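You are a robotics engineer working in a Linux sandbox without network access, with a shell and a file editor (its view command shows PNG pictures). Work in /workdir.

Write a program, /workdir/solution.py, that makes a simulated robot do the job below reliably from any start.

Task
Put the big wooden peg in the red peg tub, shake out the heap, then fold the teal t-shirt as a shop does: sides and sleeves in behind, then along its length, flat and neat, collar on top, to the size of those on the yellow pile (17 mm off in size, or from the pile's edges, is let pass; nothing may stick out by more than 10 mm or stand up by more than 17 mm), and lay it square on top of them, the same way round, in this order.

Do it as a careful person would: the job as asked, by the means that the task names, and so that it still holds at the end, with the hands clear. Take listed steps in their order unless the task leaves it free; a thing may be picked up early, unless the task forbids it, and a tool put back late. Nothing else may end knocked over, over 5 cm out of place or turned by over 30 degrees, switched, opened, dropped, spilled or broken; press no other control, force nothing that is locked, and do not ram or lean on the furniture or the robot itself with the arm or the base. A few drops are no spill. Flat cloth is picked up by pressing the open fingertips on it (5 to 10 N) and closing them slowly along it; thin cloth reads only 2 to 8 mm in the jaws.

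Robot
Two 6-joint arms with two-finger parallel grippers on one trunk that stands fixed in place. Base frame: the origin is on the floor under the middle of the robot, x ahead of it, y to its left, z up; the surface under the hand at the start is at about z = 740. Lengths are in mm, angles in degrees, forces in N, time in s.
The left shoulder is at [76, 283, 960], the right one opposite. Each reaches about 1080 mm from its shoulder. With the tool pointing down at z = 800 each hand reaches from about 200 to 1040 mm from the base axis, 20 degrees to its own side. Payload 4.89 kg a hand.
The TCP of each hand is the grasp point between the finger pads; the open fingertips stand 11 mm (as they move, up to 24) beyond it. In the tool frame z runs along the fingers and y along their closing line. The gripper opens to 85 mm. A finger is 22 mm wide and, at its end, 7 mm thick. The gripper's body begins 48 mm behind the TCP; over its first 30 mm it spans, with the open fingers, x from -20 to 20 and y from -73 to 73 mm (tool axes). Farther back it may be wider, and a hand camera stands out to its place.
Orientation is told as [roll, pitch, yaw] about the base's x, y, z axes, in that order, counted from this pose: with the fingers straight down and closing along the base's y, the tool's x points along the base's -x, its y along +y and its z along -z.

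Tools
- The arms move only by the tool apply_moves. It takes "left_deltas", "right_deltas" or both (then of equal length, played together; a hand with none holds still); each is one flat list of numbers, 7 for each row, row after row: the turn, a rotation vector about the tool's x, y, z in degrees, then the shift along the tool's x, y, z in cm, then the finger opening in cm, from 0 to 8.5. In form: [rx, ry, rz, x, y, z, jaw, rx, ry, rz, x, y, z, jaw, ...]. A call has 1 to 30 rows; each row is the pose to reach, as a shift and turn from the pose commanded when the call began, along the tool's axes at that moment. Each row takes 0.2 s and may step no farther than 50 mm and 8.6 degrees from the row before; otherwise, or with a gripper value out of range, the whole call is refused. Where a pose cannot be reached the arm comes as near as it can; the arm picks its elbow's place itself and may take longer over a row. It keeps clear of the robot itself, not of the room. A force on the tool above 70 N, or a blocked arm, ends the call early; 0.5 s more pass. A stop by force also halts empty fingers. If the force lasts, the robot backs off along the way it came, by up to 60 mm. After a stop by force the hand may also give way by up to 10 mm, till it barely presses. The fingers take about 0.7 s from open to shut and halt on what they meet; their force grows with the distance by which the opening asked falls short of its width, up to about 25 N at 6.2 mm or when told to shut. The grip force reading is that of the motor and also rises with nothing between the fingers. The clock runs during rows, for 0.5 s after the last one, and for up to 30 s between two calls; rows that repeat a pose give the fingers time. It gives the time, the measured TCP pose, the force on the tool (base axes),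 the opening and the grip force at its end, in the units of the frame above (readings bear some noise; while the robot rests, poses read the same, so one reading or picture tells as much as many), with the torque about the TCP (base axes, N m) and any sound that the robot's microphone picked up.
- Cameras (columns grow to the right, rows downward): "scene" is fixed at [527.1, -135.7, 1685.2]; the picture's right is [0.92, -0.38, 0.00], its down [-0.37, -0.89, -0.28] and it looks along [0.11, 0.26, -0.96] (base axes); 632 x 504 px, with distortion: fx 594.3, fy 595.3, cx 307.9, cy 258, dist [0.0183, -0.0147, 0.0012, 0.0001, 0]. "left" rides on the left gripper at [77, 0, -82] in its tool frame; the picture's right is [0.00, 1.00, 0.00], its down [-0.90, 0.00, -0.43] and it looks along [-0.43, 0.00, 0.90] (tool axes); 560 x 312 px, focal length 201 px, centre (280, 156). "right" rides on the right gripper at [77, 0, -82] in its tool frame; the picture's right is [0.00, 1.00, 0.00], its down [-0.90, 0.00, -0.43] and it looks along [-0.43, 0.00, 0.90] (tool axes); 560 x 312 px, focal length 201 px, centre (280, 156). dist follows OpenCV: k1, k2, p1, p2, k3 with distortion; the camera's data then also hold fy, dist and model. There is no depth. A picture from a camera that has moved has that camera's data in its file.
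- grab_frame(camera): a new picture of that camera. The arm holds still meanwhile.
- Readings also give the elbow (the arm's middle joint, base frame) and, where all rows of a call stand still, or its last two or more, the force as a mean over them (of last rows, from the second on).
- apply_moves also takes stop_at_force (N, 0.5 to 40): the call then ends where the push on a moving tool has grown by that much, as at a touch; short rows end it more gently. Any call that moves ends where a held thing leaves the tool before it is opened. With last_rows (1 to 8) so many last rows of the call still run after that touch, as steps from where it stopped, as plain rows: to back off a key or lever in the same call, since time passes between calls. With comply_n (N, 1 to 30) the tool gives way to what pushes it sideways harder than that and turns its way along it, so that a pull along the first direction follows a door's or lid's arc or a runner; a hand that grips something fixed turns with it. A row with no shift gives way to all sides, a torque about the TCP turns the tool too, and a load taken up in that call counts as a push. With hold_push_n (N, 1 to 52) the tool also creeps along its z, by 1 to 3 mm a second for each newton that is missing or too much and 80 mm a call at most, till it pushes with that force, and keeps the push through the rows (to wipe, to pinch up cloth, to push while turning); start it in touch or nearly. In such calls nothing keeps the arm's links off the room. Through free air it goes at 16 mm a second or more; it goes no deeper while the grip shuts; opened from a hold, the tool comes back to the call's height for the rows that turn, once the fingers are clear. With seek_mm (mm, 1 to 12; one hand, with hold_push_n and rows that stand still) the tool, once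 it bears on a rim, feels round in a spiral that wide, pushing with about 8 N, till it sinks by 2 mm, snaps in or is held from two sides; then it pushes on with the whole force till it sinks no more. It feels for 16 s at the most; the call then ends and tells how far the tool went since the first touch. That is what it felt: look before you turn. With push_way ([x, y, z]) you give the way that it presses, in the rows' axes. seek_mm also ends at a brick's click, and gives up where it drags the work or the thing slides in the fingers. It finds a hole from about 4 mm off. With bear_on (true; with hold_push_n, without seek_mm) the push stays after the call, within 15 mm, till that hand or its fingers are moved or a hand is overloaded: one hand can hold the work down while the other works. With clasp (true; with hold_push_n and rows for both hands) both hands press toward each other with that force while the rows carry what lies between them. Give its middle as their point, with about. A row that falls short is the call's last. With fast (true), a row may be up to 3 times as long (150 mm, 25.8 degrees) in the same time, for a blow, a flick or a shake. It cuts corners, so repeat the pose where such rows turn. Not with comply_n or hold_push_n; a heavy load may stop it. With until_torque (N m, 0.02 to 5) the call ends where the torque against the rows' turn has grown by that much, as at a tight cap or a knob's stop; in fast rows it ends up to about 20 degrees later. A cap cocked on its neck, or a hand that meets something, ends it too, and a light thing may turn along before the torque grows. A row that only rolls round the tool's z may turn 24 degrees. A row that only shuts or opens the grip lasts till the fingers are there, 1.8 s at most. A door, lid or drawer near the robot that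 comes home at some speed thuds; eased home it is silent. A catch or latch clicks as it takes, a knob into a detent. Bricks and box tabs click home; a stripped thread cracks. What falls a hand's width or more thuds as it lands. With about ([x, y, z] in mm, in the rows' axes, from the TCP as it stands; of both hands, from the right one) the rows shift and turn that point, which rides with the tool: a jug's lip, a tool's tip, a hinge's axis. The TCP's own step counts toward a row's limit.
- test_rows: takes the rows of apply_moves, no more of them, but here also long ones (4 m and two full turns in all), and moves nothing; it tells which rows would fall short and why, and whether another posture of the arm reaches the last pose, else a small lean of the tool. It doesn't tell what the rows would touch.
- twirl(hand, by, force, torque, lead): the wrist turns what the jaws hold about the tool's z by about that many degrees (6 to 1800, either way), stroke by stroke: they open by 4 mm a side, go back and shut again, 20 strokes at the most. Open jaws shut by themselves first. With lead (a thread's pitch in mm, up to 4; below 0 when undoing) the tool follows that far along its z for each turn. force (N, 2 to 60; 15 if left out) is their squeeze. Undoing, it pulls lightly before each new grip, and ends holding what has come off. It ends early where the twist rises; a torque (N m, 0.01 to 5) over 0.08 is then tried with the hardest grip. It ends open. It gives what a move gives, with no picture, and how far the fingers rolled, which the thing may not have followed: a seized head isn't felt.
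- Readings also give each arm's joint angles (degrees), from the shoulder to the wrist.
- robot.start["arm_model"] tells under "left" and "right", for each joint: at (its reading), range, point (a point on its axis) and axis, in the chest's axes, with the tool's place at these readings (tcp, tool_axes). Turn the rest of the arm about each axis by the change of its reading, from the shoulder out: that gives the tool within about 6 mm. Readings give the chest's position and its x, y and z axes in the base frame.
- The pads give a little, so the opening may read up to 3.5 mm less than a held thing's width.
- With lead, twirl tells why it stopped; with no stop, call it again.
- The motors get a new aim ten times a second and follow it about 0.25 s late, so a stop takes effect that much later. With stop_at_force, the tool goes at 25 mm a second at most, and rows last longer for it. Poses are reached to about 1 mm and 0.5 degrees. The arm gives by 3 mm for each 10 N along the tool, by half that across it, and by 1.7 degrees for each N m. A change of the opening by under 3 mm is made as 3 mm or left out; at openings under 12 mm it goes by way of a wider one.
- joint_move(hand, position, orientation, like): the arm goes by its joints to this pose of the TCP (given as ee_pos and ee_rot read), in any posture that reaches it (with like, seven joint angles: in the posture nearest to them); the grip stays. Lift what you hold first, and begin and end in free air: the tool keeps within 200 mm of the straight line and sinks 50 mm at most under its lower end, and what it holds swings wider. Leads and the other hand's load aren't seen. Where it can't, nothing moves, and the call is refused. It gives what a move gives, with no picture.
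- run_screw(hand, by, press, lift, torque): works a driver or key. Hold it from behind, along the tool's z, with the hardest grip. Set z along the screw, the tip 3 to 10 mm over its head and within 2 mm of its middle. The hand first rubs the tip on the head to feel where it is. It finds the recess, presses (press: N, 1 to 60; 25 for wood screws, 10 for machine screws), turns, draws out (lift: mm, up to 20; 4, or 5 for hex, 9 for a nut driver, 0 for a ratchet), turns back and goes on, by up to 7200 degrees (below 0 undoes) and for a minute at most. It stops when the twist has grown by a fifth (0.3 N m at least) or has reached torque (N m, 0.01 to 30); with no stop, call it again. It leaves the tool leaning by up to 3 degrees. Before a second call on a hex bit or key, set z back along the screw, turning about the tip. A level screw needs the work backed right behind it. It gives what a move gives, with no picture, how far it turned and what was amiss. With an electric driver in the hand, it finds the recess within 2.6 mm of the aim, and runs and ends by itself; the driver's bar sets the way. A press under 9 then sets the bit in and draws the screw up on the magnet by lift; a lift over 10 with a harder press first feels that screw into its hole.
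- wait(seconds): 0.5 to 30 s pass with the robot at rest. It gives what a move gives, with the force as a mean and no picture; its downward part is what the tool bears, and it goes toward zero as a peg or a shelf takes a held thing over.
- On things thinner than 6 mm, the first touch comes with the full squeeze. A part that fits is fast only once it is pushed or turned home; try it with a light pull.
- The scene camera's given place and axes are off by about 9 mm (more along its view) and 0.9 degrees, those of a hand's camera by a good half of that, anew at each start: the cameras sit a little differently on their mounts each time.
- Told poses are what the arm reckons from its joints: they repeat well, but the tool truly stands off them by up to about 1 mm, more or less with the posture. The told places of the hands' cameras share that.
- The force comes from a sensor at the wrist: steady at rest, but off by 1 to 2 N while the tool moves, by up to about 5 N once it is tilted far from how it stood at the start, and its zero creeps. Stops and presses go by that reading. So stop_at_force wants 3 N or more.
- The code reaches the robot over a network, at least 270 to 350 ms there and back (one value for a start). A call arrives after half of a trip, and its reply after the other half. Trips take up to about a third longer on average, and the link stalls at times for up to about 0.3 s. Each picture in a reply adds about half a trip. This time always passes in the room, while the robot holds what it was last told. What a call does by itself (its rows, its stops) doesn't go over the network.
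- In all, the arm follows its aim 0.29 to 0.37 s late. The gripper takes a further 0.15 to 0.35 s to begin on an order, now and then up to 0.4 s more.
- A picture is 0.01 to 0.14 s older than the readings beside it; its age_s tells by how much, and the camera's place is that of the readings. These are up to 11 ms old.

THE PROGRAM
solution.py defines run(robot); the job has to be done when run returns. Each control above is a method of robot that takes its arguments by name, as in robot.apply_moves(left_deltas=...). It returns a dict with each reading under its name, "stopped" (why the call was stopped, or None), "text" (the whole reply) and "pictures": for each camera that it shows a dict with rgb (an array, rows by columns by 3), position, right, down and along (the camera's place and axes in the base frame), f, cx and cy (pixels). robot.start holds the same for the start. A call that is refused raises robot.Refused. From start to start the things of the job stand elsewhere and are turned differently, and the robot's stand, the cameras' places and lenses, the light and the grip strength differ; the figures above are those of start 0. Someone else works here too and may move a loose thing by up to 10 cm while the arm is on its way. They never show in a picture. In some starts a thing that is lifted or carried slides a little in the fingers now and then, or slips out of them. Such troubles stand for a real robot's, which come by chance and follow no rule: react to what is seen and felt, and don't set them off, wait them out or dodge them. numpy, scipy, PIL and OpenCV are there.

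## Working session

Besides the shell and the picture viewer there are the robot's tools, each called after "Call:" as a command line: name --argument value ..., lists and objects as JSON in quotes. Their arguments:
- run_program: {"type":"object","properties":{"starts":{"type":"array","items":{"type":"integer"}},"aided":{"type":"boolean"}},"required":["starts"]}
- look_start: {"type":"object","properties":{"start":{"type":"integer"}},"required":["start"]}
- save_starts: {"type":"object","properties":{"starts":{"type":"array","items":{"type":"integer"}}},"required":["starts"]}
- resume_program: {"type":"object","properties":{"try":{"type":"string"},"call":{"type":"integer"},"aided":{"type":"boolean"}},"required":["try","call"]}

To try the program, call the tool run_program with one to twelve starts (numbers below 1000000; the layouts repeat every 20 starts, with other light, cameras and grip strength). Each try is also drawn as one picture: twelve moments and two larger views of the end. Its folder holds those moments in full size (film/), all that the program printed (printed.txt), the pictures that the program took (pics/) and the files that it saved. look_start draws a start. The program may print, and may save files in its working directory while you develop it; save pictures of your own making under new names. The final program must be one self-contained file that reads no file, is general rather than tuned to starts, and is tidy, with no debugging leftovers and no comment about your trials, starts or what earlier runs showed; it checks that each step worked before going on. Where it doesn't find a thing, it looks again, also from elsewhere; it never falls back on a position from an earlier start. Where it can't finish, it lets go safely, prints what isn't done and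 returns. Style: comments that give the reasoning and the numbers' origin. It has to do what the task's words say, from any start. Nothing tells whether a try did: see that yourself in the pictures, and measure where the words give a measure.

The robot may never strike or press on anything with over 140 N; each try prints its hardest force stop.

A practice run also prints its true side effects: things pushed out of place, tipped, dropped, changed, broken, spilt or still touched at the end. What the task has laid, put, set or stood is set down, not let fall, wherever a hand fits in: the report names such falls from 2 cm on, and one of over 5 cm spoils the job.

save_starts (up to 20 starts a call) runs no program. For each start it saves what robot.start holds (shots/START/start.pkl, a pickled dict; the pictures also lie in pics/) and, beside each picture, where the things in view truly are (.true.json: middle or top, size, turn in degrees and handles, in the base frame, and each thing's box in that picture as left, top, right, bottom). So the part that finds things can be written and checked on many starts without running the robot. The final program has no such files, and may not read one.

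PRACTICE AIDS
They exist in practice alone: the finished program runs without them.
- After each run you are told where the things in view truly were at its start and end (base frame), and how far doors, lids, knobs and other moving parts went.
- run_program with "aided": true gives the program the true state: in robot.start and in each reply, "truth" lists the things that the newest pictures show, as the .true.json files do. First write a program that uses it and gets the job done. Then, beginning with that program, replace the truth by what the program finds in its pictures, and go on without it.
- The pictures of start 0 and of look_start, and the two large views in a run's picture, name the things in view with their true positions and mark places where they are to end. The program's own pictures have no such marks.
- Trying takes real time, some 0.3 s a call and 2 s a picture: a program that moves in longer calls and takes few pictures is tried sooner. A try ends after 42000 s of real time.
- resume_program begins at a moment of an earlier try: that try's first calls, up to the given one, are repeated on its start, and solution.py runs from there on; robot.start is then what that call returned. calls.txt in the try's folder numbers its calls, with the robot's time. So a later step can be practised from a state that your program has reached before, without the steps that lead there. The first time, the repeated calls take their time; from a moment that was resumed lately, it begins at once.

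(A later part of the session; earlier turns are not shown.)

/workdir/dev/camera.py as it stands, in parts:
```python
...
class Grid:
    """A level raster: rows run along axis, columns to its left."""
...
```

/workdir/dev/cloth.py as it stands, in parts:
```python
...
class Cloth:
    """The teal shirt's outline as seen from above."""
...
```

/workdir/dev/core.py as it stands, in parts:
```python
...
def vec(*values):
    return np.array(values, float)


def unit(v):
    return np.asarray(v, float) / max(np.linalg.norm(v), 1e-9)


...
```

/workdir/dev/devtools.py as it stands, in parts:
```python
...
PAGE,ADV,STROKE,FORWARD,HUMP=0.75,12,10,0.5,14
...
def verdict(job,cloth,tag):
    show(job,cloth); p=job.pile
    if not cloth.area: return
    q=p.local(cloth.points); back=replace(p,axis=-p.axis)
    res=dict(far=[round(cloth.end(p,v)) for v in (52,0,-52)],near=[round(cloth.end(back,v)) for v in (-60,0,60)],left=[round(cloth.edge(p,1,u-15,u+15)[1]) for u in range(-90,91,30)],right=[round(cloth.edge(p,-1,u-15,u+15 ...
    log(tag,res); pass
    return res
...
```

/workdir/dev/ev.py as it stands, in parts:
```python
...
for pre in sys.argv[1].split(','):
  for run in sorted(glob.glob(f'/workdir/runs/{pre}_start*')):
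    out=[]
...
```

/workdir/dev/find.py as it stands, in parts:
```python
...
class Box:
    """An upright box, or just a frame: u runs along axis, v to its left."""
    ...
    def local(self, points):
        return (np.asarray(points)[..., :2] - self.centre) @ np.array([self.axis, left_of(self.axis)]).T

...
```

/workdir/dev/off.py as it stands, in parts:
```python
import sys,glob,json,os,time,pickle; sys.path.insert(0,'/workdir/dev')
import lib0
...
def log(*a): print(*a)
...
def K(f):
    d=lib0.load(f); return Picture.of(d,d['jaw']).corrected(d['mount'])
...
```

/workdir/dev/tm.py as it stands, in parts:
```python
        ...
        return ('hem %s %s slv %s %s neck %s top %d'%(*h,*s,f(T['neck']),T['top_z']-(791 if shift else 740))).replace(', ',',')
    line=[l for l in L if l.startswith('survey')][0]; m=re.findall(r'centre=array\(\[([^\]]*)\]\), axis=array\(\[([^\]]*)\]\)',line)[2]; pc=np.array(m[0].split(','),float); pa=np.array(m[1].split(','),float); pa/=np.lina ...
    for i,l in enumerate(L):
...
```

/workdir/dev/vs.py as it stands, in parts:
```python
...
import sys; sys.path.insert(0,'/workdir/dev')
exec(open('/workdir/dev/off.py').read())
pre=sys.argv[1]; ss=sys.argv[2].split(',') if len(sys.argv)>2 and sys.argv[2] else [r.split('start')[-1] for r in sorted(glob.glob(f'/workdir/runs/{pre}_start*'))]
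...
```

```bash
cd /workdir; cat dev/camera.py dev/find.py
```

```text
# ---------------------------------------------------------------- the cameras

CAMERA_ON_TOOL = vec(77.0, 0.0, -82.0)       # from the robot's data sheet
FREE_ROWS = 178                              # the fingers never reach above this picture row


@dataclass(frozen=True)
class Picture:
    """A hand camera's picture; the rows of axes are its right, down and viewing direction."""
    rgb: np.ndarray
    position: np.ndarray
    axes: np.ndarray
    focal: float
    centre: np.ndarray
    free: np.ndarray                         # where the hand itself is not in the way

    @classmethod
    def of(cls, data, jaw):
        rgb = np.asarray(data["rgb"])
        rows, columns = np.indices(rgb.shape[:2])
        gap = np.abs(columns - data["cx"]) < 0.85 * jaw - 16        # between the open fingers
        free = (rows < FREE_ROWS) | (gap & (rows < 280))
        return cls(rgb, vec(*data["position"]), np.array([data[k] for k in ("right", "down", "along")], float),
                   data["f"], vec(data["cx"], data["cy"]), free.astype(np.uint8))

    def corrected(self, mount):
        """The picture with its camera turned (degrees) and shifted (mm) on its mount."""
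        turn = Rotation.from_rotvec(mount[:3], degrees=True).as_matrix()
        return replace(self, position=self.position + mount[3:] @ self.axes, axes=turn @ self.axes)

    def pixels(self, points):
        seen = (points - self.position) @ self.axes.T
        return self.centre + self.focal * seen[..., :2] / np.maximum(seen[..., 2:], 1e-3)


@dataclass(frozen=True)
class Grid:
    """A level raster: rows run along axis, columns to its left."""
    middle: np.ndarray
    half: tuple
    z: float
    step: float = 2.0
    axis: np.ndarray = field(default_factory=lambda: vec(1, 0))

    @property
    def shape(self):
        return tuple(2 * int(h / self.step) + 1 for h in self.half)

    def place(self, cells):
        """Base x, y of (row, column) cells."""
        offset = (np.asarray(cells, float) - (vec(*self.shape) - 1) / 2) * self.step
        return self.middle + offset[..., :1] * self.axis + offset[..., 1:] * left_of(self.axis)

    @property
    def places(self):
        return self.place(np.indices(self.shape).transpose(1, 2, 0))

    def cell(self, places):
        offset = (np.asarray(places, float) - self.middle) @ np.array([self.axis, left_of(self.axis)]).T
        return offset / self.step + (vec(*self.shape) - 1) / 2

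    def view(self, picture):
        """The picture as seen from straight above, and where that is valid."""
        corner, below, beside = (at(p, self.z) for p in self.place([(0, 0), (1, 0), (0, 1)]))
        lens = np.array([[picture.focal, 0, picture.centre[0]], [0, picture.focal, picture.centre[1]], [0, 0, 1]])
        warp = lens @ picture.axes @ np.array([beside - corner, below - corner, corner - picture.position]).T
        size, (rows, columns) = self.shape[::-1], np.ogrid[:self.shape[0], :self.shape[1]]
        rgb = cv2.warpPerspective(picture.rgb, warp, size, flags=cv2.INTER_LINEAR | cv2.WARP_INVERSE_MAP,
                                  borderMode=cv2.BORDER_REPLICATE)
        free = cv2.warpPerspective(picture.free, warp, size, flags=cv2.INTER_NEAREST | cv2.WARP_INVERSE_MAP)
        ahead = warp[2, 0] * columns + warp[2, 1] * rows + warp[2, 2] > 0
        return rgb.astype(np.float32), (free > 0) & ahead


def blur(image, sigma):
    return cv2.GaussianBlur(np.asarray(image, np.float32), (0, 0), sigma)


def texture(rgb):
    """Local contrast as a grey picture, the same whatever the camera's gain."""
    light = np.log(rgb.sum(axis=2) + 30)
    return np.clip(128 + 400 * (blur(light, 0.8) - blur(light, 6)), 0, 255).astype(np.uint8)


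def track(first, second, valid):
    """Cells (row, column) that show the same corner in two top views."""
    valid = cv2.erode(valid.astype(np.uint8), np.ones((17, 17), np.uint8))
    a = cv2.goodFeaturesToTrack(first, 60, 0.03, 9, mask=valid, blockSize=7)
    if a is None:
        return np.zeros((0, 2)), np.zeros((0, 2))
    b = cv2.calcOpticalFlowPyrLK(first, second, a, None, winSize=(15, 15), maxLevel=2)[0]
    back = cv2.calcOpticalFlowPyrLK(second, first, b, None, winSize=(15, 15), maxLevel=2)[0]
    a, b, back = a[:, 0], b[:, 0], back[:, 0]
    patch = lambda image, p: cv2.getRectSubPix(image, (15, 15), (float(p[0]), float(p[1])))
    good = [np.linalg.norm(p - r) < 0.4 and
            cv2.matchTemplate(patch(first, p), patch(second, q), cv2.TM_CCOEFF_NORMED)[0, 0] > 0.85
            for p, q, r in zip(a, b, back)]
    return a[good, ::-1], b[good, ::-1]


def relief(pictures, grid, heights):
    """For each cell, the height at which the pictures' grain agrees best, and that correlation."""
    scores, window = [], 7 / grid.step
    for z in heights:
        views = []
        for picture in pictures:
            rgb, valid = replace(grid, z=z).view(picture)
            light = np.log(rgb.sum(axis=2) + 20)
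            views.append((np.tanh((blur(light, 0.7 / grid.step) - blur(light, 4 / grid.step)) / 0.03), valid))
        total, count = 0.0, 1e-6
        for (a, in_a), (b, in_b) in combinations(views, 2):
            total += (in_a & in_b) * blur(a * b, window) / np.sqrt(blur(a * a, window) * blur(b * b, window) + 1e-9)
            count += in_a & in_b
        scores.append(total / count)
    return ndimage.median_filter(heights[np.argmax(scores, axis=0)], 7), np.max(scores, axis=0)


def calibrate(shots, table):
    """Each hand camera's turn and shift on its mount, from (hand, picture) pairs.

    Corners are matched in top views of the table and of the floor. The true
    mounts make the two sight lines of each corner meet, and those of floor
    corners meet at z = 0.
    """
    matches = []
    for grid in (Grid(vec(700, 0), (400, 700), table + 8), Grid(vec(100, 0), (700, 1200), 0.0, 5.0)):
        views = [(texture(rgb), valid) for rgb, valid in (grid.view(picture) for _, picture in shots)]
        for i, j in combinations(range(len(shots)), 2):
            for cells in zip(*track(views[i][0], views[j][0], views[i][1] & views[j][1])):
                rays = [shots[k][1].axes @ unit(at(p, grid.z) - shots[k][1].position)
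                        for k, p in zip((i, j), grid.place(cells))]
                matches.append(((i, j), rays, grid.z == 0))
    if len(matches) < 50:
        return {hand: np.zeros(6) for hand in HANDS}
    index, rays, on_floor = (np.array(column) for column in zip(*matches))
    typical = np.tile([0.3] * 3 + [3.0] * 3, 2)         # data sheet: 0.5 degrees and 5 mm in all

    def misses(mounts):
        pictures = [picture.corrected(mounts.reshape(2, 6)[HANDS.index(hand)]) for hand, picture in shots]
        origin = np.array([p.position for p in pictures])[index]
        way = np.einsum("nki,nkij->nkj", rays, np.array([p.axes for p in pictures])[index])
        base = origin[:, 1] - origin[:, 0]
        normal = np.cross(way[:, 0] + way[:, 1], base)
        normal /= np.linalg.norm(normal, axis=1, keepdims=True)
        skew = np.sum((way[:, 0] - way[:, 1]) * normal, axis=1)
        foot = (origin - way * origin[..., 2:] / way[..., 2:])[on_floor]
        apart = np.sum((foot[:, 0] - foot[:, 1]) * np.cross(normal[on_floor], [0, 0, 1]), axis=1)
        angles = np.r_[skew, apart / np.linalg.norm(foot - origin[on_floor], axis=2).mean(axis=1)]
        return np.r_[angles * shots[0][1].focal / 0.3, mounts / typical]      # corners are good to 0.3 px

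    mounts = np.zeros(12)
    for scale in (4.0, 1.0):
        mounts = optimize.least_squares(misses, mounts, loss="cauchy", f_scale=scale, x_scale=typical,
                                        max_nfev=15).x
    log("calibrated", len(index), int(on_floor.sum()), np.round(np.median(np.abs(misses(mounts))) * 0.3, 2), np.round(mounts, 2))  # DEV
    return dict(zip(HANDS, mounts.reshape(2, 6)))


# ---------------------------------------------------------------- finding things

def top_view(pictures, grid):
    """A mosaic in which each cell comes from the nearest camera that sees it, and where one does."""
    places = grid.places
    mosaic, nearest = np.zeros((*grid.shape, 3), np.float32), np.full(grid.shape, np.inf)
    for picture in pictures:
        rgb, valid = grid.view(picture)
        offset = places - picture.position[:2]
        distance = offset[..., 0] ** 2 + offset[..., 1] ** 2 + (picture.position[2] - grid.z) ** 2
        better = valid & (distance < nearest)
        if better.any():
            # The cameras' gains differ by up to a factor of two.
            mosaic[better] = rgb[better] * 110 / max(np.percentile(picture.rgb[:FREE_ROWS:4, ::4, 1], 70), 20)
            nearest[better] = distance[better]
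    return mosaic, np.isfinite(nearest)


def tints(rgb):
    """Two colour ratios that hardly change with the light: red over green, and green over red and blue.

    Measured: wood 0.3 and 0.1, teal -0.5 and 0.5, yellow 0.2 and 0.5, red 0.7 and -0.4.
    The tests below split the differences.
    """
    red, green, blue = np.log(blur(rgb, 0.7) + 4).transpose(2, 0, 1)
    return red - green, 2 * green - red - blue


def is_teal(rgb):
    warm, green = tints(rgb)
    return (warm < -0.1) & (green > 0.2)


def is_yellow(rgb):
    warm, green = tints(rgb)
    return (warm > 0) & (green > 0.31)


def is_red(rgb):
    warm, green = tints(rgb)
    return (warm > 0.35) & (green < -0.17)


def is_wood(rgb):
    """Tells wood from the red tub, even where that shines."""
    return tints(rgb)[1] > -0.05


def largest_patch(mask):
    """The largest connected part of a mask, with its holes filled."""
    labels, count = ndimage.label(ndimage.binary_opening(mask))
    if not count:
        return np.zeros_like(mask)
    return ndimage.binary_fill_holes(labels == 1 + np.argmax(np.bincount(labels.ravel())[1:]))


@dataclass(frozen=True)
class Box:
    """An upright box, or just a frame: u runs along axis, v to its left."""
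    centre: np.ndarray
    axis: np.ndarray
    length: float = 0.0
    width: float = 0.0
    top: float = 0.0

    @classmethod
    def around(cls, points, top=0.0):
        centre, (a, b), angle = cv2.minAreaRect(points.astype(np.float32))
        return cls(vec(*centre), heading(angle + (0 if a > b else 90)), max(a, b), min(a, b), top)

    def local(self, points):
        return (np.asarray(points)[..., :2] - self.centre) @ np.array([self.axis, left_of(self.axis)]).T

    def place(self, u, v):
        return self.centre + u * self.axis + v * left_of(self.axis)

    def grown(self, margin):
        return replace(self, length=self.length + 2 * margin, width=self.width + 2 * margin)

    def holds(self, places):
        """Whether places (x, y) lie within the box's outline."""
        return (np.abs(self.local(places)) <= (self.length / 2, self.width / 2)).all(axis=-1)

    def distance(self, points):
        """How far points (x, y, z) lie outside the box; negative inside."""
        beyond = np.c_[np.abs(self.local(points)) - (self.length / 2, self.width / 2), points[:, 2] - self.top]
        return np.linalg.norm(np.maximum(beyond, 0), axis=1) + np.minimum(beyond.max(axis=1), 0)


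def find_box(pictures, grid, colour, least_area):
    """The box round the largest patch of a colour, or None."""
    rgb, seen = top_view(pictures, grid)
    cells = np.argwhere(largest_patch(colour(rgb) & seen))
    if len(cells) * grid.step ** 2 < least_area:
        return None
    return Box.around(grid.place(cells), grid.z)


def collar_end(pictures, pile):
    """The pile with its axis pointing to the collar, whose ring shows darker than plain cloth."""
    grid = Grid(pile.centre, (pile.length / 2 - 22, pile.width / 4), pile.top, axis=pile.axis)
    light = np.log(top_view(pictures, grid)[0].sum(axis=2) + 30)
    lines = np.abs(blur(light, 1.5) - blur(light, 7))
    third = len(lines) // 3
    return pile if lines[-third:].mean() > lines[:third].mean() else replace(pile, axis=-pile.axis)


PEG_LENGTH, PEG_WIDTH, PEG_HEIGHT = 90.0, 18.0, 16.0


def peg_pattern(angle, step):
    """How a peg looks from above: a light bar, slit open at its tail, in its own shadow."""
    grid = Grid(np.zeros(2), (54, 54), 0.0, step / 3)
    u, v = np.moveaxis(Box(np.zeros(2), heading(angle)).local(grid.places), -1, 0)
    bar = (np.abs(u) < PEG_LENGTH / 2) & (np.abs(v) < PEG_WIDTH / 2)
    wood = bar & (np.abs(v) > -0.17 * (u + 3))
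    pattern = np.where(wood, 0.4, -blur(bar, 21 / step))
    return blur(pattern, 3)[::3, ::3]


def find_peg(pictures, grid, board):
    """The best match of a peg as (correlation, box). The board's pale rim looks like one, so it is left out."""
    rgb, seen = top_view(pictures, grid)
    light = np.log(rgb.sum(axis=2) + 30)
    plain = seen & ~is_teal(rgb) & ~board.holds(grid.places)
    smooth = blur(light * plain, 20 / grid.step) / (blur(plain, 20 / grid.step) + 1e-6)
    # The margin lets a peg at the raster's border match; a little grain keeps blank areas from matching.
    margin = int(40 / grid.step)
    light = np.pad(np.clip(np.where(plain, light - smooth, 0), -0.5, 0.5), margin).astype(np.float32)
    light += np.random.default_rng(0).normal(0, 0.03, light.shape).astype(np.float32)
    best = (-1.0, None)
    for angle in range(0, 360, 6):
        pattern = peg_pattern(angle - bearing(grid.axis), grid.step)
        _, score, _, (column, row) = cv2.minMaxLoc(cv2.matchTemplate(light, pattern, cv2.TM_CCOEFF_NORMED))
        if score > best[0]:
            centre = grid.place(vec(row, column) + (len(pattern) - 1) / 2 - margin)
            best = (score, Box(centre, heading(angle), PEG_LENGTH, PEG_WIDTH, grid.z))
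    return best


def find_front_edge(pictures, table):
    """The table's near edge as a frame that points onto the table.

    It is the line with the sharpest change of colour that has plain wood just beyond it.
    """
    best = (-np.inf, None)
    for angle in range(-8, 9, 2):
        grid = Grid(vec(500, 0), (320, 450), table, 3.0, heading(angle))
        total, count = np.zeros(grid.shape[0] - 2), np.zeros(grid.shape[0] - 2)
        for picture in pictures:
            rgb, valid = grid.view(picture)
            logs = np.log(rgb + 10)
            valid = valid[2:] & valid[:-2]
            total += (np.minimum(np.abs(logs[2:] - logs[:-2]).sum(axis=2), 0.5) * valid).sum(axis=1)
            count += valid.sum(axis=1)
        change = total / (count + 50)
        for row in range(len(change) - 12):
            score = change[row] - change[row + 3:row + 12].mean()
            if score > best[0]:
                best = (score, Box(grid.place((row + 1, (grid.shape[1] - 1) / 2)), grid.axis))
    return best[1]
```

```bash
cd /workdir
cat dev/off.py; python3 - <<'EOF'
import sys; sys.path.insert(0,'/workdir/dev')
exec(open('/workdir/dev/off.py').read())
import re
for pre in ('021','022','023'):
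  out=[]
  for run in sorted(glob.glob(f'/workdir/runs/{pre}_start*')):
    n=None; row=[]
    for l in open(run+'/log.txt'):
        if l.startswith('look'): n=int(l.split()[1])
        if l.startswith('hem Box'):
            fs=[glob.glob(f'{run}/{k:02d}_spread_*.png') for k in (n-1,n)]
            if not all(fs): continue
            pics=[K(f[0]) for f in fs]; m=re.findall(r'array\(\[([^\]]*)\]\)',l); c=np.array(m[0].split(','),float); ax=unit(np.array(m[1].split(','),float))
            cl=Cloth(pics,Grid(np.mean([p.position[:2] for p in pics],0),(400,340),743,2.0),Box(vec(800,0),vec(1,0),1000,2000))
            row.append(round(Box(c,ax).local(cl.points)[:,0].max()))
    out.append(run[-3:]+str(row).replace(' ',''))
  print(*out)
EOF
```

```text
import sys,glob,json,os,time,pickle; sys.path.insert(0,'/workdir/dev')
import lib0
from lib0 import sheet
for f in ('core','camera','find','cloth'):
    if os.path.exists(f'/workdir/dev/{f}.py'): exec(open(f'/workdir/dev/{f}.py').read())
def log(*a): print(*a)
np.set_printoptions(suppress=True,linewidth=200)
RUNS=sorted(glob.glob('/workdir/runs/01[01]_start*'),key=lambda s:s[-3:])
def P(run,tag,hand,jaw=85,mounts=None):
    d=lib0.load(f'{run}/{tag}_{hand}.png'); p=Picture.of(d,jaw)
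    return p if mounts is None else p.corrected(mounts[hand])
def TR(run,tag,hand): return json.load(open(f'{run}/{tag}_{hand}.json'))['truth']
def bgr(rgb,gain=None):
    g=110/max(np.median(rgb[...,0]),1) if gain is None else gain
    return np.clip(rgb[::-1,::-1,::-1]*g*1.3,0,255).astype(np.uint8).copy()
def K(f):
    d=lib0.load(f); return Picture.of(d,d['jaw']).corrected(d['mount'])
def sweep(pics,grid,zs,win=7,pairs=None):
    cost=[]
    for z in zs:
        vs=[]
        for p in pics:
            rgb,ok=replace(grid,z=z).view(p); L=np.log(rgb.sum(2)+20); L=blur(L,0.7/grid.step)-blur(L,4/grid.step); vs.append((L,ok))
        s=0; n=1e-6
        for i,j in pairs or combinations(range(len(pics)),2):
            a,b=vs[i][0],vs[j][0]; ok=vs[i][1]&vs[j][1]; w=win/grid.step
            a=np.tanh(a/0.03); b=np.tanh(b/0.03)
            s=s+ok*blur(a*b,w)/np.sqrt(blur(a*a,w)*blur(b*b,w)+1e-9); n=n+ok
        cost.append(s/n)
    cost=np.array(cost); return np.array(zs)[cost.argmax(0)],cost.max(0)
def hcol(h,lo,hi): return cv2.applyColorMap(np.clip((h[::-1,::-1]-lo)*255/(hi-lo),0,255).astype(np.uint8),cv2.COLORMAP_TURBO)
280[314,432] 282[293,365] 283[309,367] 285[286,424] 286[288,422,441,434,373] 288[313,353,288] 292[310,428,438] 293[299,428] 295[308,423,286] 297[312,359,436,385] 298[293,418] 299[282,403,426]
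300[312] 301[292] 302[285] 304[307] 305[301] 306[284] 308[309] 309[300] 313[300] 316[312] 318[288] 319[300]
320[313,427,442,434] 321[289,419,359,425,389] 322[291,422,435,381] 324[302,430,428,404] 326[286,440] 328[305,423] 330[282,387,423,371] 332[300,391] 333[287,230,288,282,304] 334[291,419,427,377,416,404] 337[307,432] 339[290,422,439,437]
```

```bash
cd /workdir; for r in runs/02[123]_start*; do echo -n "${r: -3}["; awk '/^look/{a=int($4/1000)} /^hem Box/{printf "%d ",a}' $r/log.txt; echo -n "] "; done; echo; grep -A12 'forced at' runs/023_start330/log.txt | cut -c1-250; grep -B8 'slipped' runs/023_start330/log.txt | cut -c1-220
```

```text
280[89 111 ] 282[99 99 ] 283[102 98 ] 285[98 110 ] 286[100 98 128 131 108 ] 288[104 90 102 ] 292[102 98 123 ] 293[101 108 ] 295[98 84 70 ] 297[101 93 134 110 ] 298[99 105 ] 299[95 116 122 ] 300[90 ] 301[97 ] 302[99 ] 304[99 ] 305[99 ] 306[98 ] 308[102 ] 309[102 ] 313[101 ] 316[101 ] 318[98 ] 319[98 ] 320[95 110 136 138 ] 321[97 140 103 124 124 ] 322[101 120 133 125 ] 324[96 131 123 123 ] 326[99 138 ] 328[103 139 ] 330[97 130 118 112 ] 332[101 108 ] 333[99 69 77 79 79 ] 334[98 127 125 124 130 130 ] 337[100 110 ] 339[99 90 125 120 ] 
MISHAP forced at pile
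== spread 360.5 w5060
hem None print 1847.0 counts False 0 0 [1. 0.]
    pinched t 389.1 w5269 | l [701, -157, 803] y-30 l[35, -20] F[0.3, 4.0, 8.4] gap 6.4 | r [701, -268, 804] y43 l[32, 30] F[-0.5, -2.0, 4.3] gap 3.5 clr 58
    carried t 395.9 w5485 | l [450, 199, 1202] y-30 l[0, -24] F[-0.1, -0.9, -0.9] gap 5.5 | r [449, 92, 1202] y43 l[1, 22] F[-1.2, -1.1, 1.6] gap 3.5 clr 59
  not arrived: stopped in row 11 (left hand): the force on the tool changed by as much as was asked; the commanded pose now lies on the row's line, as far along as the tool got ["left joints allow a turn about the tool's z of: [130.0, -210.0]", "righ
    carried t 399.3 w5564 | l [450, 221, 1202] y-30 l[0, -24] F[0.0, -0.7, -0.2] gap 1.7 | r [449, 70, 1201] y43 l[1, 22] F[-1.1, -1.5, 0.0] gap 3.5 clr 103
taut at 151
    carried t 402.4 w5629 | l [441, 218, 1200] y-30 l[0, -16] F[0.1, -0.2, -0.3] gap 0.0 | r [441, 72, 1199] y43 l[1, 6] F[-0.8, -1.3, 0.1] gap 3.5 clr 59
MISHAP the cloth slipped out of a hand
== spread 416.4 w5870
look 50 area 36238.5 True {'own_corners': [[502.0, 135.0, 742.0], [542.0, 112.0, 755.0], [744.0, 115.0, 741.0], [603.0, 202.0, 741.0]], 'neck': [792.0, 172.0, 742.0], 'top_z': 807.0, 'lies_open': 0.28, 'corners': [[836.0, 198.0, 741.0], [480.0, 159.0
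hem None print 74.25 counts False 0 0 [-1. -0.]
== spread 360.5 w5060
hem None print 1847.0 counts False 0 0 [1. 0.]
    pinched t 389.1 w5269 | l [701, -157, 803] y-30 l[35, -20] F[0.3, 4.0, 8.4] gap 6.4 | r [701, -268, 804] y43 l[32, 30] F[-0.5, -2.0, 4.3] gap 3.5 clr 58
    carried t 395.9 w5485 | l [450, 199, 1202] y-30 l[0, -24] F[-0.1, -0.9, -0.9] gap 5.5 | r [449, 92, 1202] y43 l[1, 22] F[-1.2, -1.1, 1.6] gap 3.5 clr 59
  not arrived: stopped in row 11 (left hand): the force on the tool changed by as much as was asked; the commanded pose now lies on the row's line, as far along as the tool got ["left joints allow a turn about the tool's
    carried t 399.3 w5564 | l [450, 221, 1202] y-30 l[0, -24] F[0.0, -0.7, -0.2] gap 1.7 | r [449, 70, 1201] y43 l[1, 22] F[-1.1, -1.5, 0.0] gap 3.5 clr 103
taut at 151
    carried t 402.4 w5629 | l [441, 218, 1200] y-30 l[0, -16] F[0.1, -0.2, -0.3] gap 0.0 | r [441, 72, 1199] y43 l[1, 6] F[-0.8, -1.3, 0.1] gap 3.5 clr 59
MISHAP the cloth slipped out of a hand
```

```bash
cd /workdir; ls runs/023_start320/pics | wc -l; ls runs/023_start320/pics | head -24 | tr '\n' ' '; echo; head -c 1500 runs/023_start320/calls.txt; echo; cat runs/023_start320/pics/$(ls runs/023_start320/pics | grep json | tail -1) | head -c 900; ls runs/023_start320 | grep -v -E 'png|json'; ls runs/023_start320/film; df -h /workdir | tail -1
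```

```text
168
000_left.json 000_left.png 000_right.json 000_right.png 000_scene.json 000_scene.png 002_left.json 002_left.png 003_right.json 003_right.png 006_left.json 006_left.png 007_right.json 007_right.png 009_left.json 009_left.png 010_right.json 010_right.png 013_left.json 013_left.png 014_right.json 014_right.png 033_right.json 033_right.png 
1 3.2 s apply_moves
2 3.5 s grab_frame
3 4.0 s grab_frame
4 7.4 s apply_moves
5 7.7 s grab_frame
6 8.2 s grab_frame
7 10.6 s apply_moves
8 11.0 s grab_frame
9 11.5 s grab_frame
10 14.0 s apply_moves
11 14.4 s grab_frame
12 14.9 s grab_frame
13 19.5 s apply_moves
14 22.3 s apply_moves
15 23.7 s apply_moves
16 25.9 s apply_moves
17 28.6 s apply_moves
18 30.0 s apply_moves
19 32.8 s apply_moves
20 35.3 s apply_moves
21 36.7 s apply_moves
22 38.7 s apply_moves
23 41.4 s apply_moves
24 42.7 s apply_moves
25 44.3 s apply_moves
26 44.7 s grab_frame
27 47.9 s apply_moves
28 48.2 s grab_frame
29 51.4 s apply_moves
30 51.8 s grab_frame
31 54.2 s apply_moves
32 54.5 s grab_frame
33 56.2 s apply_moves
34 58.0 s apply_moves
35 60.0 s apply_moves
36 63.5 s apply_moves
37 67.0 s apply_moves
38 68.6 s apply_moves
39 70.2 s apply_moves
40 72.2 s apply_moves
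41 72.6 s grab_frame
42 76.0 s apply_moves
43 76.3 s grab_frame
44 76.9 s grab_frame
45 79.5 s apply_moves
46 84.7 s apply_moves
47 86.9 s apply_moves
48 90.4 s apply_moves
49 97.4 s apply_moves
50 98.8 s apply_moves
51 101.8 s apply_moves
52 106.4 s apply_moves
53 108.6 s apply_moves
54 111.0 s apply_moves
55 114.4 s apply_moves
56 114.8 s grab_frame
57 115.3 s grab_frame
58 117.5 s apply_moves
59 117.8 s grab_frame
60 118.3 s grab_frame
61 124.7 s apply_moves
62 128.2 s apply_moves
63 130.4 s apply_moves
64 136.5 s apply_moves
65 139.5 s apply_moves
66 142.3 s apply_moves
67 148.0 s apply_moves
68 149.8 s apply_moves
69 152.2 s apply_mov
{"position": [601.9, -372.5, 1109.1], "right": [-0.9841, -0.1772, 0.0001], "down": [-0.1724, 0.9575, 0.2314], "along": [-0.0411, 0.2277, -0.9729], "f": 200.6, "cx": 280.0, "cy": 156.0, "age_s": 0.029}calls.txt
film
log.txt
pics
printed.txt
solution.py
00_0s.png
01_26s.png
02_58s.png
03_85s.png
04_114s.png
05_158s.png
06_230s.png
07_291s.png
08_364s.png
09_454s.png
10_605s.png
11_723s.png
/dev/vda        252G  5.6G   76G   7% /
```

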